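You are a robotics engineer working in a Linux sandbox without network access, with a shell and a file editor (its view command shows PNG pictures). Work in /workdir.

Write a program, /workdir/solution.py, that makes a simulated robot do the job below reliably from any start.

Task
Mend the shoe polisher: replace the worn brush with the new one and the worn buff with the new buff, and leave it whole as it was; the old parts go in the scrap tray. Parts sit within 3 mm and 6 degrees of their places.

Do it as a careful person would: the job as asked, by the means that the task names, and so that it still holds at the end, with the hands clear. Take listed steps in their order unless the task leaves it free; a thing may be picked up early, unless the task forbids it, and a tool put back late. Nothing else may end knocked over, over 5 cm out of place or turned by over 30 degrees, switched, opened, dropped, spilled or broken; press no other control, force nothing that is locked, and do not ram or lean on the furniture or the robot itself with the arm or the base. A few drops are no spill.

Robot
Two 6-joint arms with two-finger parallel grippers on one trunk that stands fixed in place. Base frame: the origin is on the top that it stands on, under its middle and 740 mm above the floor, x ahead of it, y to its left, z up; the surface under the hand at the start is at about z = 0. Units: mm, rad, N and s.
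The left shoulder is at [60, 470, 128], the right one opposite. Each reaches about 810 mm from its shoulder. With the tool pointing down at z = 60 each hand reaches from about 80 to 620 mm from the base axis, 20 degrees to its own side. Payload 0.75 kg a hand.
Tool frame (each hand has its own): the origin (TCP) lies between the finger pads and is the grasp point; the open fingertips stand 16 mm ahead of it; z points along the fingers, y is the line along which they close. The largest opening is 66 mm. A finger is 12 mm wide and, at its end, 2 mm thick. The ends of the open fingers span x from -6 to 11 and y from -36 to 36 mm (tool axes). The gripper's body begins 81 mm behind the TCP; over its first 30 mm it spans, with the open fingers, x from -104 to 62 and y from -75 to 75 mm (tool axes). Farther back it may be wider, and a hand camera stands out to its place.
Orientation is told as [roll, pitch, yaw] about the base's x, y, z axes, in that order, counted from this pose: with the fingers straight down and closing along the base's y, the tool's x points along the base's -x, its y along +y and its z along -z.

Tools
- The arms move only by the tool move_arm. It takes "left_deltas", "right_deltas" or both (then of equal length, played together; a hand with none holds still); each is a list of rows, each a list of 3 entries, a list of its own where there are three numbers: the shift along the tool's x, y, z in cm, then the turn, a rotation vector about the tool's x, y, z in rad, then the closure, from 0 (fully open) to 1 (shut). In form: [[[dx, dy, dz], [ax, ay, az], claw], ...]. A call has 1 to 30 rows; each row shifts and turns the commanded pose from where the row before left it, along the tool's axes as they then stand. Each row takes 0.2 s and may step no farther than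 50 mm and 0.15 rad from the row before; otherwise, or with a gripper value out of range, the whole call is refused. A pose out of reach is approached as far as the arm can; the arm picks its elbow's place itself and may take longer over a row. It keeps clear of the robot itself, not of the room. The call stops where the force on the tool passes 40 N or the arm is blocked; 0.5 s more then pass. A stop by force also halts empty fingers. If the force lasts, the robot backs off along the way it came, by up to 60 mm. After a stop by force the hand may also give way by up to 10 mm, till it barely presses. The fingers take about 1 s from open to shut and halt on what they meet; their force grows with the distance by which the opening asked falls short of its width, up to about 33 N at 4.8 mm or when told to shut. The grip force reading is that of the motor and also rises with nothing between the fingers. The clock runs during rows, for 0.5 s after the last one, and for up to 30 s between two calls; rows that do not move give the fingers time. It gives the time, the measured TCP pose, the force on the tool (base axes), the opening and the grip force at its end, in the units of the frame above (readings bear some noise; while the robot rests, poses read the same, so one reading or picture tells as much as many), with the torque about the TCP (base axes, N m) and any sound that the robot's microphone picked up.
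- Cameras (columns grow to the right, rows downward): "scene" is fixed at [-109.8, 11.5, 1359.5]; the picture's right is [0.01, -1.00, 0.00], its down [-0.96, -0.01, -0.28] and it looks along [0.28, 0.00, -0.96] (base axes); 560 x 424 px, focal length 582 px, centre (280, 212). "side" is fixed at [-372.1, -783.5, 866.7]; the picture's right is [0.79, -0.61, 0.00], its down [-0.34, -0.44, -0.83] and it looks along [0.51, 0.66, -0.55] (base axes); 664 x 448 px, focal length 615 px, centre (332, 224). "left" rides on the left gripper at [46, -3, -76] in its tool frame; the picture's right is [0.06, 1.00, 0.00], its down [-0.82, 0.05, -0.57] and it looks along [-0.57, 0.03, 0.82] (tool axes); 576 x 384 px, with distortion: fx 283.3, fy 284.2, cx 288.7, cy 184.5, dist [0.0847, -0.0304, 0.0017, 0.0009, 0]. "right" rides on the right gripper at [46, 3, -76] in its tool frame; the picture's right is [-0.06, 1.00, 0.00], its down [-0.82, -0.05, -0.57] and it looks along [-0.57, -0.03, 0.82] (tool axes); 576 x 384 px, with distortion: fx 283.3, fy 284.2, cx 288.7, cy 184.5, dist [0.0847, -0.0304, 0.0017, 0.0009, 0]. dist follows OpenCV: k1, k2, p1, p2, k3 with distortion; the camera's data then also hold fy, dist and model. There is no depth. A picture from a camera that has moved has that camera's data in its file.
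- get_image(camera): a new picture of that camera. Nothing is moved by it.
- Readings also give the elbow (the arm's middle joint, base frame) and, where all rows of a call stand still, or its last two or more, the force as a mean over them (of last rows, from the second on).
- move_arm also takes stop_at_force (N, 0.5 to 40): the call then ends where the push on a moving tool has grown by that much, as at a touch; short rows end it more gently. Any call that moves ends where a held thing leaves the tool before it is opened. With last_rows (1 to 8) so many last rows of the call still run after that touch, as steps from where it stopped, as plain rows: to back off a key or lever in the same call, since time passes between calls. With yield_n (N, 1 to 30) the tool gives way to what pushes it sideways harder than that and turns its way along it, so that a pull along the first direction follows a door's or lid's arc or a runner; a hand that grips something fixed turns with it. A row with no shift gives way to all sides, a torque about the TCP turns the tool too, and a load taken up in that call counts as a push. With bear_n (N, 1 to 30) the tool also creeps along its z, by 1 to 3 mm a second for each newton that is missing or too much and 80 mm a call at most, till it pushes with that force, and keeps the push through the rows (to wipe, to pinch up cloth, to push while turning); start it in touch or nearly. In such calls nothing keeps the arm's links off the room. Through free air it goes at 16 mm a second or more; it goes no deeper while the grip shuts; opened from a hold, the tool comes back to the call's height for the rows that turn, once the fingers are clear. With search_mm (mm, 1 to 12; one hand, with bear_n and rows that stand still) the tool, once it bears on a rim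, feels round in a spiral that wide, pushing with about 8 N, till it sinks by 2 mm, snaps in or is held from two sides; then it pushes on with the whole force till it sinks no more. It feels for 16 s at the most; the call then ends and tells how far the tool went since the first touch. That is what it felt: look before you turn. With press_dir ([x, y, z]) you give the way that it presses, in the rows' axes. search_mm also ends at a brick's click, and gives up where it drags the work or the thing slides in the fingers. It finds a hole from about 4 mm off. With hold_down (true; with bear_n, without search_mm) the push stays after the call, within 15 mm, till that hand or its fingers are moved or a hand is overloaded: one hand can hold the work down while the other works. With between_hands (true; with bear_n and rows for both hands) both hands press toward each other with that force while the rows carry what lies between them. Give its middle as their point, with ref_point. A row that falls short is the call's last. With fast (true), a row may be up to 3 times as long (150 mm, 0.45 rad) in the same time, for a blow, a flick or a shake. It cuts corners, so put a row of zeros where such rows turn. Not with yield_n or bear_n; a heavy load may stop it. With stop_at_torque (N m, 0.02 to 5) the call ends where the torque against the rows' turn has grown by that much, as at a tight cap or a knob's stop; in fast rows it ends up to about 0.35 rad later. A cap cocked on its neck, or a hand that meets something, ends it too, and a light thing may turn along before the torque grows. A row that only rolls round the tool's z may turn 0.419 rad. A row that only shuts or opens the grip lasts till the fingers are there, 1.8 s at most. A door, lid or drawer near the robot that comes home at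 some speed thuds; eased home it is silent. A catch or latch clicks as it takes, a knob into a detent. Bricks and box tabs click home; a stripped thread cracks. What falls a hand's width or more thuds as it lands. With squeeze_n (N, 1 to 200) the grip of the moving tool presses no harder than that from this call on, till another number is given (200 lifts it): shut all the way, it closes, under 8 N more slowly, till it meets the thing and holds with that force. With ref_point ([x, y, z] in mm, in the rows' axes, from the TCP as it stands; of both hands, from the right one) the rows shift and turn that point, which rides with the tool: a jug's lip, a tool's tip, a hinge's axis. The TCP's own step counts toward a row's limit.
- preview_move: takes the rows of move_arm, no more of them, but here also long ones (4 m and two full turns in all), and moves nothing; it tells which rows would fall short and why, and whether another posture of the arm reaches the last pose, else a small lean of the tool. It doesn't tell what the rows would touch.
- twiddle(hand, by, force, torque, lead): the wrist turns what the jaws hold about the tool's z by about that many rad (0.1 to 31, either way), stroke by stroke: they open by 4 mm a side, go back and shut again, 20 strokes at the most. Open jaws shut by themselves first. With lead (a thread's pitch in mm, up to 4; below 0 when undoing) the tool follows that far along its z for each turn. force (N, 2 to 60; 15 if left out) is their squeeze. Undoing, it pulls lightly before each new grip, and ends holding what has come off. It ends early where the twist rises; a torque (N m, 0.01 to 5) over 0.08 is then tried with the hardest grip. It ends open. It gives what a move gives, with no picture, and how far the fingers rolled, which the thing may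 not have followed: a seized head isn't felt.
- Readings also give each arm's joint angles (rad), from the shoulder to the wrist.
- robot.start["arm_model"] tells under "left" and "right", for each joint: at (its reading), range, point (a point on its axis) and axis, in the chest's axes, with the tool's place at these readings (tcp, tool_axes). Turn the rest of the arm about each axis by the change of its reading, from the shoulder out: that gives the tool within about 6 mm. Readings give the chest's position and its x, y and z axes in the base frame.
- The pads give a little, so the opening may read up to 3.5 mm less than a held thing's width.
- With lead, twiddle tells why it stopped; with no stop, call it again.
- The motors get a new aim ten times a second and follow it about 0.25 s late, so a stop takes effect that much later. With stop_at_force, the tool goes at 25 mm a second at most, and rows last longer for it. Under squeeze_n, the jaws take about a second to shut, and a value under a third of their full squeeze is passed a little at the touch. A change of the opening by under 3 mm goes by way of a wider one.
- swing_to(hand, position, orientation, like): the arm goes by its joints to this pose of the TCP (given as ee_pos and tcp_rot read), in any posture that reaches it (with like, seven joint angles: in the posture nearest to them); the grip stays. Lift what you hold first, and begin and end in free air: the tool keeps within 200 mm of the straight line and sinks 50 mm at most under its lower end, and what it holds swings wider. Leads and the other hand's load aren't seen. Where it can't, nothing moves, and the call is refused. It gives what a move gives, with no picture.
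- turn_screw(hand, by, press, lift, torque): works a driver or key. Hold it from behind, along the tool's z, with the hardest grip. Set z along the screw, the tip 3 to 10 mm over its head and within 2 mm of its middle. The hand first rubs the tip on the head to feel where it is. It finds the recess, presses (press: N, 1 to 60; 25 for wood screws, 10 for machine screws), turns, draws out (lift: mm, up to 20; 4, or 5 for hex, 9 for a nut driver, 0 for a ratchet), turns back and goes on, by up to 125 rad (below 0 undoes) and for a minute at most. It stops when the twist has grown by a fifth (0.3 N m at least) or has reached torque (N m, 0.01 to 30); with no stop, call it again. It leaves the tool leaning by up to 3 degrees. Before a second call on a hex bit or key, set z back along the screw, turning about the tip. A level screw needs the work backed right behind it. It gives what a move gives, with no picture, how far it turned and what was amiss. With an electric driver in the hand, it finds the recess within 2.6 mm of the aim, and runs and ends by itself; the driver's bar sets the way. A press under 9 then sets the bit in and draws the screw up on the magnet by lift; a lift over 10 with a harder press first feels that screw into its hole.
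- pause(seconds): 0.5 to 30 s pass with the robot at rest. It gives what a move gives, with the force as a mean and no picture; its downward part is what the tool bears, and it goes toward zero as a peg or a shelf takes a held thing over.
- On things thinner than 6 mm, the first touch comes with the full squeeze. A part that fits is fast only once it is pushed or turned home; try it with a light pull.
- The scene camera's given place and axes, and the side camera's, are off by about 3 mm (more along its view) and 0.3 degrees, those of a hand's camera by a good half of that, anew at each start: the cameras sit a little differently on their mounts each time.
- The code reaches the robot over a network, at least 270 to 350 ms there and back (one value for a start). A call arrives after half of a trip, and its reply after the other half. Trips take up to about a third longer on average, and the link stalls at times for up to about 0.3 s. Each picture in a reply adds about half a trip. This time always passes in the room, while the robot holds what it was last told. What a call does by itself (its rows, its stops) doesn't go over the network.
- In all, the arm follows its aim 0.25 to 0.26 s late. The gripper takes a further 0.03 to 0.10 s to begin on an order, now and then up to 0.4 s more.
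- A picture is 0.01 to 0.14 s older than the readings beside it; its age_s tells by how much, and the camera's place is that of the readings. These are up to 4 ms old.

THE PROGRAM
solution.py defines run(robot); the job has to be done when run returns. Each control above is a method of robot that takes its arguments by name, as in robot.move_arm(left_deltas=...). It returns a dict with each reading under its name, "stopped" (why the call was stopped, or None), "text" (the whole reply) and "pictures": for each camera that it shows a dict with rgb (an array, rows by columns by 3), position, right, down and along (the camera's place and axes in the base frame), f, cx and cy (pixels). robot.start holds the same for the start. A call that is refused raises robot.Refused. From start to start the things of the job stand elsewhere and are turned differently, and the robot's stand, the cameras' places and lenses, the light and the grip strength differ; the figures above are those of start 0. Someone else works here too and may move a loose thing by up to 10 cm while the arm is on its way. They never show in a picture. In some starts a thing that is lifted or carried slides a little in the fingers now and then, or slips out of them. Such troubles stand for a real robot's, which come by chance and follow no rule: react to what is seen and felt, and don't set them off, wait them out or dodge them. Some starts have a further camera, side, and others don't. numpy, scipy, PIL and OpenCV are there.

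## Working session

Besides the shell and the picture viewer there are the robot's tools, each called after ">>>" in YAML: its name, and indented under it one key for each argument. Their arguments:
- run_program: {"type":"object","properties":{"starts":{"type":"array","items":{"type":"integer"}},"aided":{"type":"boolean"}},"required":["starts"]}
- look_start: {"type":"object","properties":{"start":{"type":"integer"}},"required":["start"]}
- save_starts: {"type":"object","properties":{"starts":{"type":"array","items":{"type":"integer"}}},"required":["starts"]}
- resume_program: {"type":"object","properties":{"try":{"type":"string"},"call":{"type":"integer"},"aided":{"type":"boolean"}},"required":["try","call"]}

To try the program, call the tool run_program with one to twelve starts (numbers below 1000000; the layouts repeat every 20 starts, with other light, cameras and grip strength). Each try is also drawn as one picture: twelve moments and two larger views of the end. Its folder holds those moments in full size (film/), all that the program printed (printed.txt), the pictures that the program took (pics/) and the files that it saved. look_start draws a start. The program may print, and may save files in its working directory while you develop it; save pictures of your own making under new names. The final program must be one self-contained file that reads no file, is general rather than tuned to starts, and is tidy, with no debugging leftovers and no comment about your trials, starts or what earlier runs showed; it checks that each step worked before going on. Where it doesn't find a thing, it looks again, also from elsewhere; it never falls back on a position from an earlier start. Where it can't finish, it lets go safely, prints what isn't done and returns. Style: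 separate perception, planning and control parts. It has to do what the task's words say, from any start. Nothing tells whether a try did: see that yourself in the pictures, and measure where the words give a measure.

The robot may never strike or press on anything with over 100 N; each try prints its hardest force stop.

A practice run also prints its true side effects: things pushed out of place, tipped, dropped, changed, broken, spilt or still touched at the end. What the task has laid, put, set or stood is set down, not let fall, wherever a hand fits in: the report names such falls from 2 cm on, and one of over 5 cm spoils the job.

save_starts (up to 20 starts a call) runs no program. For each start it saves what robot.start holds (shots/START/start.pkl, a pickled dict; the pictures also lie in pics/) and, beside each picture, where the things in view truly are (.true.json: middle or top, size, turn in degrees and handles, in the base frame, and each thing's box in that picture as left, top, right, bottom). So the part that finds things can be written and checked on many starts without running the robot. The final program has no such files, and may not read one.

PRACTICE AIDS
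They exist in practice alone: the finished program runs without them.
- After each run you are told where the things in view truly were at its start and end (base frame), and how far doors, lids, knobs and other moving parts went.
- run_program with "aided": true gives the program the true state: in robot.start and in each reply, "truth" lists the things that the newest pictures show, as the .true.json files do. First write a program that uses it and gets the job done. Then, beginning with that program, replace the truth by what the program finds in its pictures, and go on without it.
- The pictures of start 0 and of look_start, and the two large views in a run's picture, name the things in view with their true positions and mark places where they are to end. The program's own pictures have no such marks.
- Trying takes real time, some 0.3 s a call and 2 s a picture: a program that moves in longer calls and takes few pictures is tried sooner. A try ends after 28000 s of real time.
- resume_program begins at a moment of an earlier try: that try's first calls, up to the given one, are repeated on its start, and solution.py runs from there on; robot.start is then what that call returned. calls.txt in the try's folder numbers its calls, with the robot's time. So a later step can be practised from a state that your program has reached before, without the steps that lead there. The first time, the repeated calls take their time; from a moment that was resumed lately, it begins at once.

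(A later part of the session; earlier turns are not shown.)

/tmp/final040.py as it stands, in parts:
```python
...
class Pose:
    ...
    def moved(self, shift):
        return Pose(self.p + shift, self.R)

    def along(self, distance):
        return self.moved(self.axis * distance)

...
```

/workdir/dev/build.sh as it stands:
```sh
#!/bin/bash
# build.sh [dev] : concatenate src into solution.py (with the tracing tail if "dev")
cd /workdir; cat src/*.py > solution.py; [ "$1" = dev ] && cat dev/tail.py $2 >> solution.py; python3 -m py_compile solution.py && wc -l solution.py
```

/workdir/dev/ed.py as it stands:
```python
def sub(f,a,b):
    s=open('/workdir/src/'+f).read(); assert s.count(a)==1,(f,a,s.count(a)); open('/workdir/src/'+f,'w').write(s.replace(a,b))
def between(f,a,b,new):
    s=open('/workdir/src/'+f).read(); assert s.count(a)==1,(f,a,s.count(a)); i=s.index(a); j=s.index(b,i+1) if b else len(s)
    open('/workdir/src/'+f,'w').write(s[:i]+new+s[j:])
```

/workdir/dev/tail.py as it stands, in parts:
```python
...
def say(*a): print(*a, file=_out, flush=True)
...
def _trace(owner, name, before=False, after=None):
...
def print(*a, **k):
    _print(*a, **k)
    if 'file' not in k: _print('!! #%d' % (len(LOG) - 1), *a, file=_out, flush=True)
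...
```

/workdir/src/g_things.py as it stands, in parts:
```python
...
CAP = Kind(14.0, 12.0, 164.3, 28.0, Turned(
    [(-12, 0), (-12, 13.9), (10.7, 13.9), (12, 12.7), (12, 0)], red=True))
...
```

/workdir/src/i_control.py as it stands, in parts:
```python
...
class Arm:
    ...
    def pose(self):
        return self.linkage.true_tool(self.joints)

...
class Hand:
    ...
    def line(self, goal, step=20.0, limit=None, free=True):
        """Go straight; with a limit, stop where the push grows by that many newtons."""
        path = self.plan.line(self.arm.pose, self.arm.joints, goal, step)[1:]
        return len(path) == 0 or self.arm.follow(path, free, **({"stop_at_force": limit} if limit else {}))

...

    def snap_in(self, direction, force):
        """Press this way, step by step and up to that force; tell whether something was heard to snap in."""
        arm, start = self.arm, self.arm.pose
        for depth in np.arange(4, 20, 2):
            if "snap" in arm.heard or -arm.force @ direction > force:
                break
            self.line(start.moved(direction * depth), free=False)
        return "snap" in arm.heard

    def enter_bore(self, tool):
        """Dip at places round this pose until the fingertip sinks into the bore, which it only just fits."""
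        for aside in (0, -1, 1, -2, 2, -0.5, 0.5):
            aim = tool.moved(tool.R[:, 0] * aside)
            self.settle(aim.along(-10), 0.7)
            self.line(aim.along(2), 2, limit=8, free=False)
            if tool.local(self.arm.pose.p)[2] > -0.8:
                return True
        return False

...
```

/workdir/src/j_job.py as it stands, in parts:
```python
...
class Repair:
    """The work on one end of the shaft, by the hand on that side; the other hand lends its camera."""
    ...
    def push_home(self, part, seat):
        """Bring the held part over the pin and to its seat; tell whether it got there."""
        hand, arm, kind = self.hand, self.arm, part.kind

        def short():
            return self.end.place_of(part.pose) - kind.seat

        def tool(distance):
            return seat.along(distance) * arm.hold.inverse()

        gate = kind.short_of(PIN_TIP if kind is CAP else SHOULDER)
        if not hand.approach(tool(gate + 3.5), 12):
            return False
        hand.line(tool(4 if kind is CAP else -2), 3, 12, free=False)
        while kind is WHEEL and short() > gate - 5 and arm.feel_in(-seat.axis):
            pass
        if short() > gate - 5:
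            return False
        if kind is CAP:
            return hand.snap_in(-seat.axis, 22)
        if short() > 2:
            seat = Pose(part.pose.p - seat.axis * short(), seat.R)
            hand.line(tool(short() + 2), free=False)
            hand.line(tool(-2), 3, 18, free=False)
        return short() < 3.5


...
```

```bash
cd /workdir && cat > dev/s7.py <<'EOF'


# whole job, with forced misses of the caps
_thread, _plain = Repair.thread_on, PROBES
def _thread2(self, part, seat):
    global PROBES
    forced = [(-4, 0), (4, 0), (0, 0)] if self.end.name == 'brush' else [(0, 4), (-3, 0), (0, 0)]
    PROBES = forced + _plain if part.kind is CAP else _plain
    if part.kind is CAP: say('PROBE', PROBES[part.misses])
    return _thread(self, part, seat)
Repair.thread_on = _thread2
def _capt(r, s, part, seat):
    if part.kind is not CAP: return
    for t in s.job.robot.get_image(camera=s.arm.side).get('truth') or []:
        if 'cap' in t['name'] and np.linalg.norm(np.array(t['centre']) - seat.p) < 60: say('   truth', (np.array(t['centre']) - s.end.pose.along(CAP.seat).p).round(), 'tilt', t.get('tilt'))
_trace(Repair, 'push_home', after=_capt)
EOF
bash dev/build.sh dev dev/s7.py
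```

```text
2313 solution.py
```

>>> run_program:
  starts: [444211,7,13,18]
  aided: true

```text
start 444211: the program ran to its end; ended at 906 s after 429 calls; force stops 0; side effects: none; picture: runs/046_start444211/film.png
truly, at the start (base frame, mm): new brush middle [191.0, 312.0, 63.0], turned -34.0 degrees; shaft spacer middle [185.0, 170.0, 95.0], turned 90.0 degrees; new buff middle [215.0, -196.0, 63.0], turned -1.0 degrees; shaft spacer middle [185.0, -120.0, 95.0], turned -90.0 degrees; end cap middle [185.0, 190.0, 95.0], turned 90.0 degrees; end cap middle [185.0, -140.0, 95.0], turned 90.0 degrees; worn brush middle [185.0, 144.0, 95.0], turned 90.0 degrees; worn buff middle [185.0, -94.0, 95.0], turned -90.0 degrees; scrap tray top [329.0, 73.0, 4.0], turned 82.0 degrees; wheel cradle middle [191.0, 312.0, 13.0], turned -124.0 degrees; shoe nozzle middle [251.0, 535.0, 43.0], turned -90.0 degrees; short air tube middle [360.0, 535.0, 45.0], turned -90.0 degrees; leaflet middle [541.0, 103.0, 133.0], turned -90.0 degrees; scrap tray middle [329.0, 73.0, 15.0], turned 82.0 degrees; long air tube middle [360.0, 615.0, 70.0], turned -90.0 degrees; wheel cradle middle [215.0, -196.0, 13.0], turned -91.0 degrees
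truly, at the end (base frame, mm): new brush middle [185.0, 144.0, 95.0], turned -1.0 degrees; shaft spacer middle [185.0, 169.0, 95.0], turned -180.0 degrees; new buff middle [185.0, -94.0, 95.0], turned -180.0 degrees; shaft spacer middle [185.0, -119.0, 95.0], turned 0.0 degrees; end cap middle [185.0, 190.0, 95.0], turned 180.0 degrees; end cap middle [185.0, -140.0, 95.0], turned 0.0 degrees; worn brush middle [341.0, 146.0, 22.0], turned 82.0 degrees; worn buff middle [319.0, -1.0, 22.0], turned 81.0 degrees; scrap tray top [329.0, 73.0, 4.0], turned 82.0 degrees; shoe nozzle middle [251.0, 535.0, 43.0], turned -90.0 degrees; short air tube middle [360.0, 535.0, 45.0], turned -90.0 degrees; long air tube middle [360.0, 615.0, 70.0], turned -90.0 degrees; shoe nozzle middle [251.0, 615.0, 43.0], turned -90.0 degrees; wheel cradle middle [191.0, 312.0, 13.0], turned -124.0 degrees; timer knob middle [145.0, 535.0, 9.0], turned -90.0 degrees; wheel cradle middle [214.0, -230.0, 13.0], turned -91.0 degrees
Trying again: the brush cap does not go onto the shaft.
Trying again: the brush cap is badly held.
Trying again: the brush cap was hemmed in.
Trying again: the buff cap does not go onto the shaft.
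Trying again: the buff cap does not go onto the shaft.

start 7: the program ran to its end; ended at 858 s after 392 calls; force stops 0; side effects: none; picture: runs/046_start7/film.png
truly, at the start (base frame, mm): new brush middle [316.0, 270.0, 63.0], turned -30.0 degrees; shaft spacer middle [285.0, 170.0, 95.0], turned 90.0 degrees; new buff middle [338.0, -319.0, 63.0], turned 21.0 degrees; shaft spacer middle [285.0, -120.0, 95.0], turned -90.0 degrees; end cap middle [285.0, 190.0, 95.0], turned 90.0 degrees; end cap middle [285.0, -140.0, 95.0], turned 90.0 degrees; worn brush middle [285.0, 144.0, 95.0], turned 90.0 degrees; worn buff middle [285.0, -94.0, 95.0], turned -90.0 degrees; scrap tray top [428.0, -59.0, 4.0], turned 83.0 degrees; scrap tray middle [428.0, -59.0, 15.0], turned 83.0 degrees; wheel cradle middle [316.0, 270.0, 13.0], turned -120.0 degrees; wheel cradle middle [338.0, -319.0, 13.0], turned -69.0 degrees; leaflet middle [634.0, 25.0, 133.0], turned -90.0 degrees
truly, at the end (base frame, mm): new brush middle [285.0, 144.0, 95.0], turned 0.0 degrees; shaft spacer middle [285.0, 169.0, 95.0], turned 180.0 degrees; new buff middle [285.0, -94.0, 95.0], turned 0.0 degrees; shaft spacer middle [285.0, -119.0, 95.0], turned 0.0 degrees; end cap middle [285.0, 190.0, 95.0], turned 180.0 degrees; end cap middle [285.0, -140.0, 95.0], turned -180.0 degrees; worn brush middle [437.0, 5.0, 22.0], turned 84.0 degrees; worn buff middle [420.0, -132.0, 22.0], turned 107.0 degrees; scrap tray top [428.0, -59.0, 4.0], turned 83.0 degrees; shoe nozzle middle [351.0, 535.0, 43.0], turned -90.0 degrees; shoe nozzle middle [351.0, 615.0, 43.0], turned -90.0 degrees; timer knob middle [245.0, 535.0, 9.0], turned -90.0 degrees; wheel cradle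 middle [338.0, -319.0, 13.0], turned -69.0 degrees; short air tube middle [460.0, 535.0, 45.0], turned -90.0 degrees; wheel cradle middle [317.0, 287.0, 13.0], turned -120.0 degrees; long air tube middle [460.0, 615.0, 70.0], turned -90.0 degrees
Trying again: the brush cap does not go onto the shaft.
Trying again: the brush cap does not go onto the shaft.
Trying again: the buff cap does not go onto the shaft.
Trying again: the buff cap does not go onto the shaft.

start 13: the program ran to its end; ended at 907 s after 391 calls; force stops 0; side effects: none; picture: runs/046_start13/film.png
truly, at the start (base frame, mm): new brush middle [262.0, 226.0, 63.0], turned 19.0 degrees; shaft spacer middle [235.0, 70.0, 95.0], turned 90.0 degrees; new buff middle [322.0, -363.0, 63.0], turned 38.0 degrees; shaft spacer middle [235.0, -220.0, 95.0], turned -90.0 degrees; end cap middle [235.0, 90.0, 95.0], turned 90.0 degrees; end cap middle [235.0, -240.0, 95.0], turned 90.0 degrees; worn brush middle [235.0, 44.0, 95.0], turned 90.0 degrees; worn buff middle [235.0, -194.0, 95.0], turned -90.0 degrees; scrap tray top [405.0, -75.0, 4.0], turned -90.0 degrees; wheel cradle middle [262.0, 226.0, 13.0], turned -71.0 degrees; scrap tray middle [405.0, -75.0, 15.0], turned -90.0 degrees; wheel cradle middle [322.0, -363.0, 13.0], turned -52.0 degrees; leaflet middle [591.0, -128.0, 133.0], turned -91.0 degrees; shoe nozzle middle [301.0, 435.0, 43.0], turned -90.0 degrees
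truly, at the end (base frame, mm): new brush middle [235.0, 44.0, 95.0], turned 0.0 degrees; shaft spacer middle [235.0, 69.0, 95.0], turned 180.0 degrees; new buff middle [235.0, -194.0, 95.0], turned 0.0 degrees; shaft spacer middle [235.0, -219.0, 95.0], turned 180.0 degrees; end cap middle [235.0, 90.0, 95.0], turned 0.0 degrees; end cap middle [235.0, -240.0, 95.0], turned 0.0 degrees; worn brush middle [406.0, 4.0, 22.0], turned 91.0 degrees; worn buff middle [406.0, -143.0, 22.0], turned 90.0 degrees; scrap tray top [405.0, -75.0, 4.0], turned -90.0 degrees; shoe nozzle middle [301.0, 435.0, 43.0], turned -90.0 degrees; shoe nozzle middle [301.0, 515.0, 43.0], turned -90.0 degrees; long air tube middle [410.0, 515.0, 70.0], turned -90.0 degrees; short air tube middle [410.0, 435.0, 45.0], turned -90.0 degrees; wheel cradle middle [322.0, -363.0, 13.0], turned -52.0 degrees; scent cartridge middle [195.0, 515.0, 20.0], turned -90.0 degrees; timer knob middle [195.0, 435.0, 9.0], turned -90.0 degrees
Trying again: the brush cap does not go onto the shaft.
Trying again: the brush cap does not go onto the shaft.
Trying again: the buff cap does not go onto the shaft.
Trying again: the buff cap does not go onto the shaft.

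start 18: the program ran to its end; ended at 923 s after 415 calls; force stops 0; side effects: none; picture: runs/046_start18/film.png
truly, at the start (base frame, mm): new brush middle [258.0, 146.0, 63.0], turned 2.0 degrees; shaft spacer middle [235.0, 70.0, 95.0], turned 90.0 degrees; new buff middle [295.0, -421.0, 63.0], turned -4.0 degrees; shaft spacer middle [235.0, -220.0, 95.0], turned -90.0 degrees; end cap middle [235.0, 90.0, 95.0], turned 90.0 degrees; end cap middle [235.0, -240.0, 95.0], turned 90.0 degrees; worn brush middle [235.0, 44.0, 95.0], turned 90.0 degrees; worn buff middle [235.0, -194.0, 95.0], turned -90.0 degrees; scrap tray top [405.0, -75.0, 4.0], turned -90.0 degrees; long air tube middle [410.0, 515.0, 70.0], turned -90.0 degrees; short air tube middle [410.0, 435.0, 45.0], turned -90.0 degrees; shoe nozzle middle [301.0, 435.0, 43.0], turned -90.0 degrees; shoe nozzle middle [301.0, 515.0, 43.0], turned -90.0 degrees; scrap tray middle [405.0, -75.0, 15.0], turned -90.0 degrees; scent cartridge middle [195.0, 515.0, 20.0], turned -90.0 degrees; timer knob middle [195.0, 435.0, 9.0], turned -90.0 degrees
truly, at the end (base frame, mm): new brush middle [235.0, 44.0, 95.0], turned 0.0 degrees; shaft spacer middle [235.0, 69.0, 95.0], turned -180.0 degrees; new buff middle [235.0, -194.0, 95.0], turned -180.0 degrees; shaft spacer middle [235.0, -219.0, 95.0], turned 180.0 degrees; end cap middle [235.0, 90.0, 95.0], turned 0.0 degrees; end cap middle [235.0, -240.0, 95.0], turned 0.0 degrees; worn brush middle [406.0, -6.0, 22.0], turned 90.0 degrees; worn buff middle [407.0, -145.0, 22.0], turned 88.0 degrees; scrap tray top [405.0, -75.0, 4.0], turned -90.0 degrees; shoe nozzle middle [301.0, 435.0, 43.0], turned -90.0 degrees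; shoe nozzle middle [301.0, 515.0, 43.0], turned -90.0 degrees; long air tube middle [410.0, 515.0, 70.0], turned -90.0 degrees; short air tube middle [410.0, 435.0, 45.0], turned -90.0 degrees; wheel cradle middle [295.0, -422.0, 13.0], turned -95.0 degrees; scent cartridge middle [195.0, 515.0, 20.0], turned -90.0 degrees; timer knob middle [195.0, 435.0, 9.0], turned -90.0 degrees
Trying again: the brush cap does not go onto the shaft.
Trying again: the brush cap does not go onto the shaft.
Trying again: the buff cap does not go onto the shaft.
Trying again: the buff cap does not go onto the shaft.
```

```bash
cd /workdir && for s in 444211 7 13 18; do echo "== $s"; grep -E "PROBE|truth|snap" runs/046_start$s/trace.txt | sed -E 's/ +/ /g; s/#[0-9]+ [lr] lim//' | cut -c1-70 | tr '\n' '|'; echo; done; echo; awk '/mount brush cap/{p=1} /make_way new buff/{p=0} p' runs/046_start444211/trace.txt | sed 's/(left hand)//' | cut -c1-175 | head -90
```

```text
== 444211
PROBE (-4, 0)| truth [ 4. 5. -13.] tilt 143|PROBE (4, 0)|  None F [-2.2, 10.7, 4.3] w 27.8 ['heard: snap']| truth [ 5. -0. 1.] tilt 90|PROBE (0, 4)| truth [ 0. -16. -2.] tilt 96|PROBE (-3, 0)| truth [ 3. -14. -2.] tilt 96|PROBE (0, 0)|  None F [-3.1, -11.7, 5.8] w 27.0 ['heard: snap']| truth [ 4. -2. 0.] tilt 92|
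== 7
PROBE (-4, 0)| truth [ 7. 17. -5.] tilt 95|PROBE (4, 0)| truth [ 7. 17. 2.] tilt 90|PROBE (0, 0)|  None F [-6.0, 9.2, 4.0] w 27.0 ['heard: snap']| truth [4. 4. 1.] tilt 91|PROBE (0, 4)| truth [ 3. -8. -0.] tilt 91|PROBE (-3, 0)| truth [ 6. -10. -6.] tilt 93|PROBE (0, 0)|  None F [-5.8, -10.1, 5.2] w 27.0 ['heard: snap']| truth [ 4. 3. -0.] tilt 91|
== 13
PROBE (-4, 0)| truth [ 3. 14. -8.] tilt 101|PROBE (4, 0)| truth [ 4. 14. 3.] tilt 90|PROBE (0, 0)|  None F [-3.5, 6.8, 3.4] w 26.2 ['heard: snap']| truth [3. 1. 0.] tilt 91|PROBE (0, 4)| truth [ 0. -14. -2.] tilt 94|PROBE (-3, 0)| truth [ 5. -14. -5.] tilt 89|PROBE (0, 0)|  None F [-9.5, -15.1, 6.9] w 26.8 ['heard: snap']| truth [ 4. -0. -0.] tilt 91|
== 18
PROBE (-4, 0)| truth [-2. 15. -6.] tilt 96|PROBE (4, 0)| truth [ 1. 15. 2.] tilt 90|PROBE (0, 0)|  None F [-2.7, 7.2, 2.5] w 27.0 ['heard: snap']| truth [-1. 2. -0.] tilt 90|PROBE (0, 4)| truth [ -5. -12. -3.] tilt 95|PROBE (-3, 0)| truth [ -2. -12. -8.] tilt 91|PROBE (0, 0)|  None F [-4.7, -8.6, 2.9] w 27.0 ['heard: snap']| truth [-1. 1. -1.] tilt 90|

#145 mount brush cap
    rest #149 fit 0.75 L210 P[ 68.8 226.6  10.2] a[ -2.   0. 100.] d[ 0.3 -0.2 -1.1] 0.8deg
      #152 l lim 15 F [0.0, -0.6, 2.1] w 48.1 
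      #153 l lim 15 F [-0.6, 0.0, 2.1] w 48.1 
    closed #157 brush cap w 27.0 miss [ 0.6 -1.   0.1] q [ 2.   0.1  2.4 -0.5  0.9 -0.8]
PROBE (-4, 0)
    hand #161 fit 0.75 L165 P[174.5 216.8 107.7] a[ -0. 100.  -0.] d[-1.5 -0.3  0.1] 0.1deg
      #163 l lim 12 F [-1.7, 1.6, -1.3] w 27.0 
      #164 l lim 12 F [0.4, 0.5, -2.6] w 27.0 
      #168 l lim 12 F [-2.3, 10.2, 1.0] w 27.0 
    pushed False [-9.1  2.4 -5.5] sag [ 1.4  1.8 -0.1  8.  -5.4  3. ]
   truth [  4.   5. -13.] tilt 143
    hand #181 fit 0.63 L143 P[ 70.4 229.5  49.2] a[-37.  -0.  93.] d[ 1.1 -0.3 11.7] 20.7deg
      #182 l lim 8 F [-0.9, -1.3, 1.2] w 24.7 
      #183 l lim 8 F [-0.5, -1.4, 0.1] w 24.7 ['stopped in row 5 : FORCE']
    set_down P[ 72.1 227.7  20.4] a[-36.   0.  93.] gap 4.2 q [ 1.9  0.1  2.4 -0.5  0.9 -0.8]
!! #185 Trying again: the brush cap does not go onto the shaft.
#185 mount brush cap
    rest #188 fit 0.22 L221 P[ 84.9 231.6  11.8] a[ -0.   0. 100.] d[12.8  4.  -0.2] 0.1deg
#188 seek brush cap
    strays #190 fit 0.76 L122 P[ 83.7 229.5  13.8] a[100.   9.   1.] fit 0.76 L122 P[ 83.7 229.5  13.8] a[100.   9.   0.] fit 0.31 L128 P[ 82.4 232.7  14. ] a[-12.  99.  -0.]
    rest #192 fit 0.49 L350 P[ 83.1 231.3  15.2] a[100.   9.   0.] d[ 1.4 -1.8 -0.4] 0.2deg
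    confirm True P[ 83.7 229.5  13.8] a[100.   9.   1.]
    rest #195 fit 0.83 L245 P[ 84.  230.9  13.6] a[100.   8.  -0.] d[-1.6  0.5  0.8] 0.7deg
      #197 l lim 15 F [-1.6, -0.9, 2.2] w 47.6 
      #198 l lim 15 F [-1.0, -0.7, 2.2] w 47.6 
    closed #199 brush cap w 27.3 miss [ 0.6 -1.   1.1] q [ 1.9  0.   2.4 -0.5  0.9  2.4]
    hand #202 fit 0.88 L177 P[ 69.5 226.2  39.8] a[100.   1.  -1.] d[-0.6 -0.4  0.2] 0.1deg
      #203 l lim 8 F [-0.1, -1.2, 2.1] w 27.3 
      #204 l lim 8 F [-0.9, 1.7, 6.0] w 27.3 
    set_down P[ 71.  228.6  13.1] a[100.  -0.   0.] gap -0.9 q [ 1.9  0.   2.4 -0.5  0.9  2.3]
!! #206 Trying again: the brush cap is badly held.
#206 mount brush cap
    rest #210 fit 0.72 L235 P[ 69.8 228.6  12.9] a[100.  -0.   2.] d[-1.1  0.  -1.2] 1.3deg
      #213 l lim 15 F [-1.0, 0.1, 1.7] w 40.0 
      #214 l lim 15 F [-1.2, -1.6, 1.8] w 40.0 
      #216 l lim 15 F [3.0, 2.0, -1.2] w 27.3 
!! #218 Trying again: the brush cap was hemmed in.
#218 mount brush cap
    rest #221 fit 0.73 L244 P[ 29.1 230.8  12.4] a[100.   3.   2.] d[-0.5 -0.8 -1.4] 1.6deg
      #223 l lim 15 F [1.1, 0.4, 2.9] w 48.1 
      #224 l lim 15 F [3.1, 3.7, 10.7] w 48.1 
    closed #228 brush cap w 27.8 miss [ 0.3  1.7 -1.2] q [ 1.4 -0.2  2.6  0.7  0.6 -2.3]
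PROBE (4, 0)
    hand #231 fit 0.77 L197 P[177.2 218.1 106.9] a[ -0. 100.   0.] d[ 0.3 -0.6  0.6] 0.1deg
      #234 l lim 12 F [-1.0, 3.3, -1.7] w 27.8 
      #235 l lim 12 F [-0.6, 2.9, -1.2] w 27.8 
      #237 l lim 12 F [-2.3, 5.8, -3.6] w 27.8 
      #242 l lim None F [-2.2, 10.7, 4.3] w 27.8 ['heard: snap']
    pushed True [-4.7  0.5 -1.4] sag [ 1.3 -1.1  2.8  1.7 -4.7 -0. ]
   truth [ 5. -0.  1.] tilt 90
    shaft #246 fit 0.76 L238 P[179.9 189.1  94. ] a[ -0. 100.  -0.] d[-0.4 -0.2 -1.1] 0.2deg
```

```bash
cd /workdir && python3 - <<'EOF'
import glob,pickle,numpy as np
np.set_printoptions(precision=1,suppress=True,linewidth=180)
L=pickle.load(open('runs/046_start444211/log.pkl','rb'))
p0=np.array(L[167][2]['left_ee_pos'])
for i in range(167,177):
    n,k,r=L[i]
    if n=='move_arm': print(i,np.array(r['left_ee_pos'])-p0,r['left_contact_force'],r['left_moment'],r['left_grip_width'])
rows=[]
for f in sorted(glob.glob('runs/0[1-4]*/log.pkl')):
    if int(f[5:8])<17: continue
    try: L=pickle.load(open(f,'rb'))
    except Exception: continue
    for i,(n,k,r) in enumerate(L):
        if n=='move_arm' and 'snap' in str(r.get('heard')):
            s='left' if 'left_deltas' in k else 'right'; j=i
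            while L[j][0]=='move_arm' and 'stop_at_force' not in L[j][1]: j-=1
            if L[j][0]!='move_arm' or L[j-1][0]!='move_arm': continue
            P=np.array([L[m][2][s+'_ee_pos'] for m in range(j-1,i+1)]); P-=P[0]
            side=np.hypot(P[:,0],P[:,2])
            rows.append([side[1],side[:-1].max(),abs(P[-2,1]),abs(P[-1,1]),abs(L[j][2][s+'_contact_force'][1]),P[1,2]])
rows=np.array(rows); print(len(rows),'aside after push | max aside before snap | travel before snap | travel at snap | force after push | dz')
print(np.percentile(rows,[0,10,50,90,98,100],axis=0))
EOF
grep -h -B1 "pushed True" runs/0{1[7-9],[2-4]*}_*/trace.txt | grep -A1 snap | grep pushed | sed -E 's/.*True \[([^]]*)\].*/\1/' | python3 -c "
import sys,numpy as np
a=np.array([list(map(float,l.split())) for l in sys.stdin]); print(len(a)); print(np.percentile(a,[0,5,50,95,100],axis=0))"
```

```text
167 [0. 0. 0.] [-0.6, -1.0, 2.5] [0.05, 0.03, 0.11] 27.0
168 [ 0.2 -9.2 -4.2] [-2.3, 10.2, 1.0] [-0.08, 0.03, -0.16] 27.0
169 [  0.1 -10.4  -5.9] [-3.9, 9.3, 1.7] [-0.13, -0.04, -0.14] 27.0
170 [  0.2 -12.   -7.7] [-2.7, 8.6, -0.2] [-0.08, -0.04, -0.16] 27.0
171 [  0.4 -13.6  -8.7] [-4.0, 8.3, -0.5] [0.02, 0.01, 0.02] 27.0
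172 [  0.6 -15.4  -8.8] [-1.3, 7.3, -5.2] [-0.06, 0.05, -0.12] 27.0
173 [  0.4 -17.5  -9. ] [-1.9, 9.9, -0.6] [-0.09, 0.04, -0.07] 27.0
174 [  0.4 -17.9  -9.1] [-1.2, 16.8, -0.7] [0.0, 0.09, -0.3] 27.0
175 [  0.5 -18.3 -10.2] [-3.4, 17.6, 2.7] [-0.05, -0.02, -0.24] 27.0
176 [ -0.4 -22.8  -9.2] [-2.3, 10.7, -0.1] [-0.06, -0.04, -0.17] 24.7
72 aside after push | max aside before snap | travel before snap | travel at snap | force after push | dz
[[ 0.1  0.2 13.6 16.1  0.9 -4.1]
 [ 0.4  0.5 15.6 17.4  1.8 -1.3]
 [ 0.8  1.1 17.4 18.4  2.8  0. ]
 [ 1.5  1.9 18.1 19.3  3.9  0.7]
 [ 3.3  4.1 19.  20.   5.3  1.2]
 [ 4.1  5.2 20.  20.5  6.5  1.2]]
72
[[-4.7   -2.7   -3.6  ]
 [-1.245 -1.145 -1.845]
 [-0.3    0.    -1.   ]
 [ 0.535  0.79   0.09 ]
 [ 1.4    1.7    1.2  ]]
```

```bash
cd /workdir && cat > /tmp/e3.py <<'EOF'
exec(open('/workdir/dev/ed.py').read())
between('i_control.py', '    def snap_in(self', '    def enter_bore', '''    def snap_in(self, home, direction, force):
        """Press this way toward a pose, step by step; tell whether something was heard to snap in.

        It gives up at that force, or where the hand is pushed off its line.
        """
        arm, start = self.arm, self.arm.pose
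        for depth in np.arange(4, 20, 2):
            aside = np.linalg.norm(np.cross(arm.pose.p - home.p, direction))
            if "snap" in arm.heard or -arm.force @ direction > force or aside > 4:
                break
            self.line(start.moved(direction * depth), free=False)
        return "snap" in arm.heard

''')
sub('j_job.py', 'hand.snap_in(-seat.axis, 22)', 'hand.snap_in(tool(0), -seat.axis, 22)')
EOF
python3 /tmp/e3.py && sed -i "s/forced = .*/forced = [(-3, 0), (-4, 0), (-2, 0)] if self.end.name == 'brush' else [(-3.5, 0), (-2.5, 0), (-1.5, 0)]/" dev/s7.py && bash dev/build.sh dev dev/s7.py && awk 'length>120' src/*.py
```

```text
2317 solution.py
```

>>> run_program:
  starts: [444211,11,4,9]
  aided: true

```text
start 444211: the program ran to its end; ended at 866 s after 425 calls; force stops 0; side effects: none; picture: runs/047_start444211/film.png
truly, at the start (base frame, mm): new brush middle [191.0, 312.0, 63.0], turned -34.0 degrees; shaft spacer middle [185.0, 170.0, 95.0], turned 90.0 degrees; new buff middle [215.0, -196.0, 63.0], turned -1.0 degrees; shaft spacer middle [185.0, -120.0, 95.0], turned -90.0 degrees; end cap middle [185.0, 190.0, 95.0], turned 90.0 degrees; end cap middle [185.0, -140.0, 95.0], turned 90.0 degrees; worn brush middle [185.0, 144.0, 95.0], turned 90.0 degrees; worn buff middle [185.0, -94.0, 95.0], turned -90.0 degrees; scrap tray top [329.0, 73.0, 4.0], turned 82.0 degrees; wheel cradle middle [191.0, 312.0, 13.0], turned -124.0 degrees; shoe nozzle middle [251.0, 535.0, 43.0], turned -90.0 degrees; short air tube middle [360.0, 535.0, 45.0], turned -90.0 degrees; leaflet middle [541.0, 103.0, 133.0], turned -90.0 degrees; scrap tray middle [329.0, 73.0, 15.0], turned 82.0 degrees; long air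 tube middle [360.0, 615.0, 70.0], turned -90.0 degrees; wheel cradle middle [215.0, -196.0, 13.0], turned -91.0 degrees
truly, at the end (base frame, mm): new brush middle [185.0, 144.0, 95.0], turned 0.0 degrees; shaft spacer middle [185.0, 169.0, 95.0], turned 0.0 degrees; new buff middle [185.0, -94.0, 95.0], turned 0.0 degrees; shaft spacer middle [185.0, -119.0, 95.0], turned 0.0 degrees; end cap middle [185.0, 190.0, 95.0], turned 180.0 degrees; end cap middle [185.0, -140.0, 95.0], turned 0.0 degrees; worn brush middle [341.0, 145.0, 22.0], turned 83.0 degrees; worn buff middle [316.0, -5.0, 22.0], turned 80.0 degrees; scrap tray top [329.0, 73.0, 4.0], turned 82.0 degrees; shoe nozzle middle [251.0, 535.0, 43.0], turned -90.0 degrees; short air tube middle [360.0, 535.0, 45.0], turned -90.0 degrees; long air tube middle [360.0, 615.0, 70.0], turned -90.0 degrees; shoe nozzle middle [251.0, 615.0, 43.0], turned -90.0 degrees; wheel cradle middle [191.0, 312.0, 13.0], turned -124.0 degrees; timer knob middle [145.0, 535.0, 9.0], turned -90.0 degrees; scent cartridge middle [145.0, 615.0, 20.0], turned -90.0 degrees
Trying again: the brush cap does not go onto the shaft.
Trying again: the brush cap does not go onto the shaft.
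Trying again: the buff cap does not go onto the shaft.
Trying again: the buff cap does not go onto the shaft.

start 11: the program ran to its end; ended at 995 s after 478 calls; force stops 0; side effects: none; picture: runs/047_start11/film.png
truly, at the start (base frame, mm): new brush middle [191.0, 312.0, 63.0], turned -34.0 degrees; shaft spacer middle [185.0, 170.0, 95.0], turned 90.0 degrees; new buff middle [215.0, -196.0, 63.0], turned -1.0 degrees; shaft spacer middle [185.0, -120.0, 95.0], turned -90.0 degrees; end cap middle [185.0, 190.0, 95.0], turned 90.0 degrees; end cap middle [185.0, -140.0, 95.0], turned 90.0 degrees; worn brush middle [185.0, 144.0, 95.0], turned 90.0 degrees; worn buff middle [185.0, -94.0, 95.0], turned -90.0 degrees; scrap tray top [329.0, 73.0, 4.0], turned 82.0 degrees; wheel cradle middle [191.0, 312.0, 13.0], turned -124.0 degrees; leaflet middle [541.0, 103.0, 133.0], turned -90.0 degrees; short air tube middle [360.0, 535.0, 45.0], turned -90.0 degrees; shoe nozzle middle [251.0, 535.0, 43.0], turned -90.0 degrees; scrap tray middle [329.0, 73.0, 15.0], turned 82.0 degrees; long air tube middle [360.0, 615.0, 70.0], turned -90.0 degrees; timer knob middle [145.0, 535.0, 9.0], turned -90.0 degrees
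truly, at the end (base frame, mm): new brush middle [185.0, 144.0, 95.0], turned 0.0 degrees; shaft spacer middle [185.0, 169.0, 95.0], turned 0.0 degrees; new buff middle [185.0, -94.0, 95.0], turned -180.0 degrees; shaft spacer middle [185.0, -119.0, 95.0], turned 0.0 degrees; end cap middle [185.0, 190.0, 95.0], turned 180.0 degrees; end cap middle [185.0, -140.0, 95.0], turned 0.0 degrees; worn brush middle [341.0, 136.0, 22.0], turned 83.0 degrees; worn buff middle [319.0, -11.0, 22.0], turned 104.0 degrees; scrap tray top [329.0, 73.0, 4.0], turned 82.0 degrees; shoe nozzle middle [251.0, 535.0, 43.0], turned -90.0 degrees; short air tube middle [360.0, 535.0, 45.0], turned -90.0 degrees; long air tube middle [360.0, 615.0, 70.0], turned -90.0 degrees; shoe nozzle middle [251.0, 615.0, 43.0], turned -90.0 degrees; wheel cradle middle [191.0, 312.0, 13.0], turned -124.0 degrees; timer knob middle [145.0, 535.0, 9.0], turned -90.0 degrees; wheel cradle middle [215.0, -229.0, 13.0], turned -93.0 degrees
Trying again: the brush spacer was hemmed in.
Trying again: the brush cap does not go onto the shaft.
Trying again: the brush cap does not go onto the shaft.
Trying again: the brush cap does not go onto the shaft.
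Trying again: the buff cap does not go onto the shaft.
Trying again: the buff cap does not go onto the shaft.
Trying again: the buff cap does not go onto the shaft.

start 4: the program ran to its end; ended at 1118 s after 519 calls; force stops 0; side effects: polisher cap right is still touched; picture: runs/047_start4/film.png
truly, at the start (base frame, mm): new brush middle [397.0, 231.0, 63.0], turned 32.0 degrees; shaft spacer middle [235.0, 170.0, 95.0], turned 90.0 degrees; new buff middle [287.0, -319.0, 63.0], turned 7.0 degrees; shaft spacer middle [235.0, -120.0, 95.0], turned -90.0 degrees; end cap middle [235.0, 190.0, 95.0], turned 90.0 degrees; end cap middle [235.0, -140.0, 95.0], turned 90.0 degrees; worn brush middle [235.0, 144.0, 95.0], turned 90.0 degrees; worn buff middle [235.0, -94.0, 95.0], turned -90.0 degrees; scrap tray top [378.0, -55.0, 4.0], turned -99.0 degrees; scrap tray middle [378.0, -55.0, 15.0], turned -99.0 degrees; wheel cradle middle [397.0, 231.0, 13.0], turned -58.0 degrees; wheel cradle middle [287.0, -319.0, 13.0], turned -83.0 degrees; leaflet middle [586.0, 27.0, 133.0], turned -90.0 degrees
truly, at the end (base frame, mm): new brush middle [235.0, 144.0, 95.0], turned 0.0 degrees; shaft spacer middle [235.0, 169.0, 95.0], turned 0.0 degrees; new buff middle [235.0, -94.0, 95.0], turned 180.0 degrees; shaft spacer middle [235.0, -122.0, 95.0], turned 2.0 degrees; end cap middle [235.0, 190.0, 95.0], turned 180.0 degrees; end cap middle [291.0, -269.0, 165.0], turned 19.0 degrees; worn brush middle [392.0, 9.0, 22.0], turned 80.0 degrees; worn buff middle [364.0, -122.0, 22.0], turned 103.0 degrees; scrap tray top [378.0, -55.0, 4.0], turned -99.0 degrees; wheel cradle middle [287.0, -319.0, 13.0], turned -83.0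 degrees; scrap tray middle [378.0, -55.0, 15.0], turned -99.0 degrees; shoe nozzle middle [301.0, 535.0, 43.0], turned -90.0 degrees; short air tube middle [410.0, 535.0, 45.0], turned -90.0 degrees; shoe nozzle middle [301.0, 615.0, 43.0], turned -90.0 degrees; long air tube middle [410.0, 615.0, 70.0], turned -90.0 degrees; timer knob middle [195.0, 535.0, 9.0], turned -90.0 degrees
Trying again: the brush cap does not go onto the shaft.
Trying again: the brush cap does not go onto the shaft.
Trying again: the brush cap does not go onto the shaft.
Trying again: the buff cap does not go onto the shaft.
Trying again: the buff cap does not go onto the shaft.
Trying again: something lies under the buff cap.
Trying again: there is no room to put the buff cap down.
Trying again: there is no room to put the buff cap down.
Trying again: there is no room to put the buff cap down.
Trying again: there is no room to put the buff cap down.
Trying again: there is no room to put the buff cap down.
Trying again: there is no room to put the buff cap down.
Not done: replacing the buff, because the buff cap could not be handled.
The right hand is not yet clear: there is no room to put the buff cap down.
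The right hand is not yet clear: there is no room to put the buff cap down.
The right hand is not yet clear: there is no room to put the buff cap down.
The right hand is not yet clear: there is no room to put the buff cap down.
Not done: taking the hands away, because the right hand cannot get to its rest.

start 9: the program ran to its end; ended at 950 s after 455 calls; force stops 0; side effects: none; picture: runs/047_start9/film.png
truly, at the start (base frame, mm): new brush middle [384.0, 216.0, 63.0], turned -26.0 degrees; shaft spacer middle [285.0, 20.0, 95.0], turned 90.0 degrees; new buff middle [480.0, -425.0, 63.0], turned -22.0 degrees; shaft spacer middle [285.0, -270.0, 95.0], turned -90.0 degrees; end cap middle [285.0, 40.0, 95.0], turned 90.0 degrees; end cap middle [285.0, -290.0, 95.0], turned 90.0 degrees; worn brush middle [285.0, -6.0, 95.0], turned 90.0 degrees; worn buff middle [285.0, -244.0, 95.0], turned -90.0 degrees; scrap tray top [455.0, -125.0, 4.0], turned -90.0 degrees; shoe nozzle middle [351.0, 465.0, 43.0], turned -90.0 degrees; shoe nozzle middle [351.0, 385.0, 43.0], turned -90.0 degrees; long air tube middle [460.0, 465.0, 70.0], turned -90.0 degrees; scent cartridge middle [245.0, 465.0, 20.0], turned -90.0 degrees; timer knob middle [245.0, 385.0, 9.0], turned -90.0 degrees; short air tube middle [460.0, 385.0, 45.0], turned -90.0 degrees; shoe dryer base middle [350.0, 695.0, 38.0], turned -90.0 degrees
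truly, at the end (base frame, mm): new brush middle [285.0, -6.0, 95.0], turned 180.0 degrees; shaft spacer middle [285.0, 19.0, 95.0], turned 180.0 degrees; new buff middle [285.0, -244.0, 95.0], turned 180.0 degrees; shaft spacer middle [285.0, -269.0, 95.0], turned -180.0 degrees; end cap middle [285.0, 40.0, 95.0], turned 180.0 degrees; end cap middle [285.0, -290.0, 95.0], turned 0.0 degrees; worn brush middle [459.0, -48.0, 22.0], turned 78.0 degrees; worn buff middle [456.0, -188.0, 22.0], turned 90.0 degrees; scrap tray top [455.0, -125.0, 4.0], turned -90.0 degrees; shoe nozzle middle [351.0, 465.0, 43.0], turned -90.0 degrees; shoe nozzle middle [351.0, 385.0, 43.0], turned -90.0 degrees; scent cartridge middle [245.0, 465.0, 20.0], turned -90.0 degrees; long air tube middle [460.0, 465.0, 70.0], turned -90.0 degrees; timer knob middle [245.0, 385.0, 9.0], turned -90.0 degrees; short air tube middle [460.0, 385.0, 45.0], turned -90.0 degrees; wheel cradle middle [480.0, -425.0, 13.0], turned -112.0 degrees
Trying again: the brush cap does not go onto the shaft.
Trying again: the brush cap does not go onto the shaft.
Trying again: the brush cap does not go onto the shaft.
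Trying again: the buff cap does not go onto the shaft.
Trying again: the buff cap does not go onto the shaft.
```

```bash
cd /workdir; for s in 444211 11 4 9; do echo "== $s"; grep -E "PROBE|truth|snap" runs/047_start$s/trace.txt | sed -E "s/ +/ /g; s/#[0-9]+ [lr] lim.*snap.*/SNAP/" | cut -c1-70 | tr '\n' '|'; echo; done; echo; awk '/mount buff cap/{p=1} p' runs/047_start4/trace.txt | sed 's/(right hand)//' | cut -c1-175 | tail -62 | head -46; echo ======; awk '/park brush spacer/{p=1} /mount brush cap/{p=0} p' runs/047_start11/trace.txt | grep -v '^      #' | cut -c1-175
```

```text
== 444211
PROBE (-3, 0)| truth [ 4. 10. -9.] tilt 116|PROBE (-4, 0)| truth [ 4. 12. -9.] tilt 104|PROBE (-2, 0)| SNAP| truth [ 5. -0. 0.] tilt 91|PROBE (-3.5, 0)| truth [ 3. -8. -4.] tilt 114|PROBE (-2.5, 0)| truth [ 3. -8. -7.] tilt 130|PROBE (-1.5, 0)| SNAP| truth [ 4. -2. 0.] tilt 92|
== 11
PROBE (-3, 0)| truth [ 3. 14. -4.] tilt 99|PROBE (-4, 0)| truth [ 2. 11. -11.] tilt 117|PROBE (-2, 0)| truth [ 4. 13. -2.] tilt 94|PROBE (0, 0)| SNAP| truth [ 5. 1. -0.] tilt 91|PROBE (-3.5, 0)| truth [ 2. -15. -5.] tilt 90|PROBE (-2.5, 0)| truth [ 3. -14. -4.] tilt 95|PROBE (-1.5, 0)| truth [ 4. -14. -5.] tilt 94|PROBE (0, 0)| SNAP| truth [ 4. -1. 0.] tilt 90|
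== 4
PROBE (-3, 0)| truth [-3. -0. -1.] tilt 98|PROBE (-4, 0)| truth [-2. 12. -9.] tilt 93|PROBE (-2, 0)| truth [-4. 11. -7.] tilt 106|PROBE (0, 0)| SNAP| truth [-3. -1. -0.] tilt 90|PROBE (-3.5, 0)| truth [ -2. -16. -4.] tilt 93|PROBE (-2.5, 0)| truth [ -4. -16. -3.] tilt 96|PROBE (-1.5, 0)| truth [ -2. -13. -9.] tilt 116|PROBE (0, 0)| truth [ -2. -16. -7.] tilt 128|PROBE (0, 0)| truth [ 0. -22. -8.] tilt 146|PROBE (1.5, 0)| truth [ -4. -23. -5.] tilt 157|PROBE (-1.5, 0)| truth [ -1. -22. -8.] tilt 146|PROBE (0, 1.5)| truth [ 2. -22. -4.] tilt 153|PROBE (0, -1.5)| truth [ 4. -19. -3.] tilt 148|
== 9
PROBE (-3, 0)| truth [-3. 16. -5.] tilt 94|PROBE (-4, 0)| truth [-2. 16. -6.] tilt 96|PROBE (-2, 0)| truth [-1. 16. -4.] tilt 93|PROBE (0, 0)| SNAP| truth [-3. 3. 1.] tilt 90|PROBE (-3.5, 0)| truth [ -2. -12. -4.] tilt 90|PROBE (-2.5, 0)| truth [ -1. -11. -4.] tilt 95|PROBE (-1.5, 0)| SNAP| truth [-1. 2. -0.] tilt 90|

PROBE (-1.5, 0)
    hand #448 fit 0.83 L173 P[ 235.9 -162.3  110.6] a[  -1. -100.   -0.] d[ 1.4  0.2 -1.8] 0.3deg
      #451 r lim 12 F [-2.3, -2.2, 0.6] w 27.6 
      #452 r lim 12 F [-3.4, -3.2, -0.9] w 27.6 
      #453 r lim 12 F [-4.9, -11.0, -1.1] w 27.7 
    pushed False [-5.2 -1.1  9.1] sag [ -0.6   2.4   1.3  -3.2   1.2 -11.2]
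   truth [ -2. -13.  -9.] tilt 116
    hand #458 fit 0.67 L195 P[ 130.9 -177.3   47.7] a[ -2.   3. 100.] d[ 1.8  1.  11.9] 1.3deg
      #459 r lim 8 F [1.6, 0.9, -0.2] w 27.4 ['stopped in row 6 : FORCE']
      #460 r lim 8 F [0.0, 2.2, -0.7] w 27.2 ['stopped in row 4 : FORCE']
!! #461 Trying again: something lies under the buff cap.
#461 mount buff cap
PROBE (0, 0)
    hand #464 fit 0.63 L196 P[ 240.  -167.1  111.6] a[  -3. -100.   -1.] d[ 1.3 -0.5  0.9] 0.7deg
      #467 r lim 12 F [-2.4, -7.2, -2.0] w 26.0 
      #468 r lim 12 F [-2.0, -8.9, -5.9] w 25.8 
    pushed False [-3.9 -1.2 20.7] sag [-2.6 10.5  9.  20.9 -2.6 -0. ]
   truth [ -2. -16.  -7.] tilt 128
!! #473 Trying again: there is no room to put the buff cap down.
#473 mount buff cap
PROBE (0, 0)
    hand #476 fit 0.52 L184 P[ 237.1 -166.7  113.3] a[  -0. -100.   -0.] d[2.2 0.1 3.2] 0.2deg
      #480 r lim 12 F [0.6, 0.4, 0.4] w 24.9 ['stopped in row 2 : FORCE']
    pushed False [-3.2 -6.3 27. ] sag [ -1.9   3.5  -0.4  -8.8  -1.  -11.9]
   truth [  0. -22.  -8.] tilt 146
!! #482 Trying again: there is no room to put the buff cap down.
#482 mount buff cap
PROBE (1.5, 0)
    hand #484 fit 0.18 L191 P[ 242.7 -167.1  108.3] a[  -1. -100.    0.] d[ 0.7 -0.2  2.1] 0.1deg
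      #486 r lim 12 F [-0.3, 0.3, -0.6] w 24.9 ['stopped in row 2 : FORCE']
    pushed False [-3.7  1.5 28. ] sag [-6.2  4.6  2.6 -7.  -1.  -3. ]
   truth [ -4. -23.  -5.] tilt 157
!! #488 Trying again: there is no room to put the buff cap down.
#488 mount buff cap
PROBE (-1.5, 0)
    hand #490 fit 0.18 L179 P[ 238.4 -166.4  114.1] a[  -1. -100.    0.] d[0.8 0.2 0.2] 0.1deg
      #494 r lim 12 F [2.3, 0.5, -1.9] w 24.9 ['stopped in row 2 : FORCE']
    pushed False [-1.8 -5.4 27. ] sag [-11.6   6.6  -0.8  -4.6   6.4  17.3]
   truth [ -1. -22.  -8.] tilt 146
!! #496 Trying again: there is no room to put the buff cap down.
#496 mount buff cap
PROBE (0, 1.5)
    hand #498 fit 0.17 L182 P[ 238.6 -171.9  109.3] a[   1. -100.   -0.] d[ 0.8 -0.4  0.9] 0.1deg
      #502 r lim 12 F [-0.4, 0.1, -1.0] w 24.9 ['stopped in row 2 : FORCE']
    pushed False [-2.6 -4.9 27. ] sag [-10.9  10.3   1.   -0.7  -0.2  10.8]
   truth [  2. -22.  -4.] tilt 153
======
#60 park brush spacer
    shaft #63 fit 0.80 L495 P[179.7 170.3  94.7] a[ -0. 100.   0.] d[-0.6  0.1  0.6] 0.1deg
    closed #67 brush spacer w 41.2 miss [ 0.1 -0.5  0.6] q [ 1.  -0.3  2.4  0.5  0.6 -0.9]
    hand #70 fit 0.56 L549 P[ 73.9 149.1  37.3] a[ 26. -15.  95.] d[-0.5 -0.8 -1.4] 1.8deg
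    set_down P[ 69.8 149.6  12.7] a[ 27. -16.  95.] gap -0.5 q [ 2.   0.1  2.4 -0.9  0.8 -0.9]
    rest #75 fit 0.75 L460 P[ 70.2 149.3   6.9] a[ -1.   0. 100.] d[ 0.4 -0.3 -0.1] 0.4deg
#75 make_way new brush
    way [0. 0. 0.]
#76 scrap worn brush
    closed #84 worn brush w 33.6 miss [0.8 0.6 0.6] q [ 1.2 -0.   1.9  0.1  1.2  1.2]
    set_down P[332.8 119.4  55.5] a[  9.  68. -73.] gap 1.3 q [ 0.5  0.2  2.1  1.2  0.8 -0.4]
    rest #95 fit 0.73 L270 P[335.3 134.9  22.3] a[  0.   1. 100.] d[-13.1  -1.4   0.3] 0.4deg
#95 mount new brush
    figure brown #100 fit 0.73 L6524 P[183.6 311.5  62.5] a[57. 82.  0.] [-1.1  1.6  0. ]
    closed #105 new brush w 33.6 miss [-0.8 -0.1 -0.1] q [ 0.9 -0.5  2.4  0.1  1.1  0.3]
    hand #108 fit 0.67 L138 P[181.7 224.2 108.6] a[ -0. 100.   1.] d[0. 2. 0.] 0.2deg
    pushed True [-0.6  0.3  0.3] sag [ -1.1  -1.4   1.2 -10.2   5.2  -5.3]
    figure brown #118 fit 0.87 L5999 P[191.6 144.1  95.3] a[ -1. 100.   0.] [11.9 -0.1  0. ]
#119 mount brush spacer
    rest #123 fit 0.05 L389 P[ 59.3 158.    6.9] a[ -1.   0. 100.] d[-10.9   8.7   0.1] 0.0deg
#123 seek brush spacer
    strays #125 fit 0.49 L162 P[39.1 -0.4 21. ] a[100.  -6.  -1.] fit 0.44 L163 P[39.6  6.9 21. ] a[100.  -6.  -0.] fit 0.43 L172 P[167.5 139.4   7. ] a[  0.   0. 100.]
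    strays #127 fit 0.64 L66 P[282.7 206.4  21. ] a[ 99. -12.   0.] fit 0.56 L60 P[296.1 200.6   7. ] a[ -0.  -0. 100.] fit 0.55 L312 P[168.1 138.6   7.1] a[  0.   1. 100.]
    rest #129 fit 0.32 L223 P[306.  169.8  24.9] a[65. 76. -0.] d[  9.9 -30.8  18. ] 90.2deg
    confirm False P[296.1 200.6   7. ] a[ -0.  -0. 100.]
    rest #131 fit 0.50 L531 P[167.5 139.3   7.6] a[  1.   1. 100.] d[-0.5  0.6  0.5] 0.3deg
    confirm True P[168.1 138.6   7.1] a[  0.   1. 100.]
    rest #134 fit 0.55 L424 P[167.7 139.8   7.2] a[  0.   0. 100.] d[ 0.2  0.6 -0.5] 0.5deg
!! #141 Trying again: the brush spacer was hemmed in.
#141 mount brush spacer
    rest #145 fit 0.85 L453 P[ 57.8 139.5   7.2] a[  1.  -0. 100.] d[-0.5  1.2  0.1] 0.5deg
    closed #149 brush spacer w 41.2 miss [ 0.7 -0.3 -0.2] q [ 1.9  0.2  2.2 -0.7  0.8 -1.1]
    hand #153 fit 0.72 L421 P[173.4 210.8 110.4] a[  1. 100.  -1.] d[-0.2  0.1  0.8] 0.1deg
    pushed True [-0.5  0.1 -0. ] sag [ 2.5  1.2  0.4  1.3 -4.9 -4.4]
    shaft #163 fit 0.84 L466 P[179.5 170.3  95.4] a[ -0. 100.  -0.] d[ 0.  -0.1  0.6] 0.2deg
```

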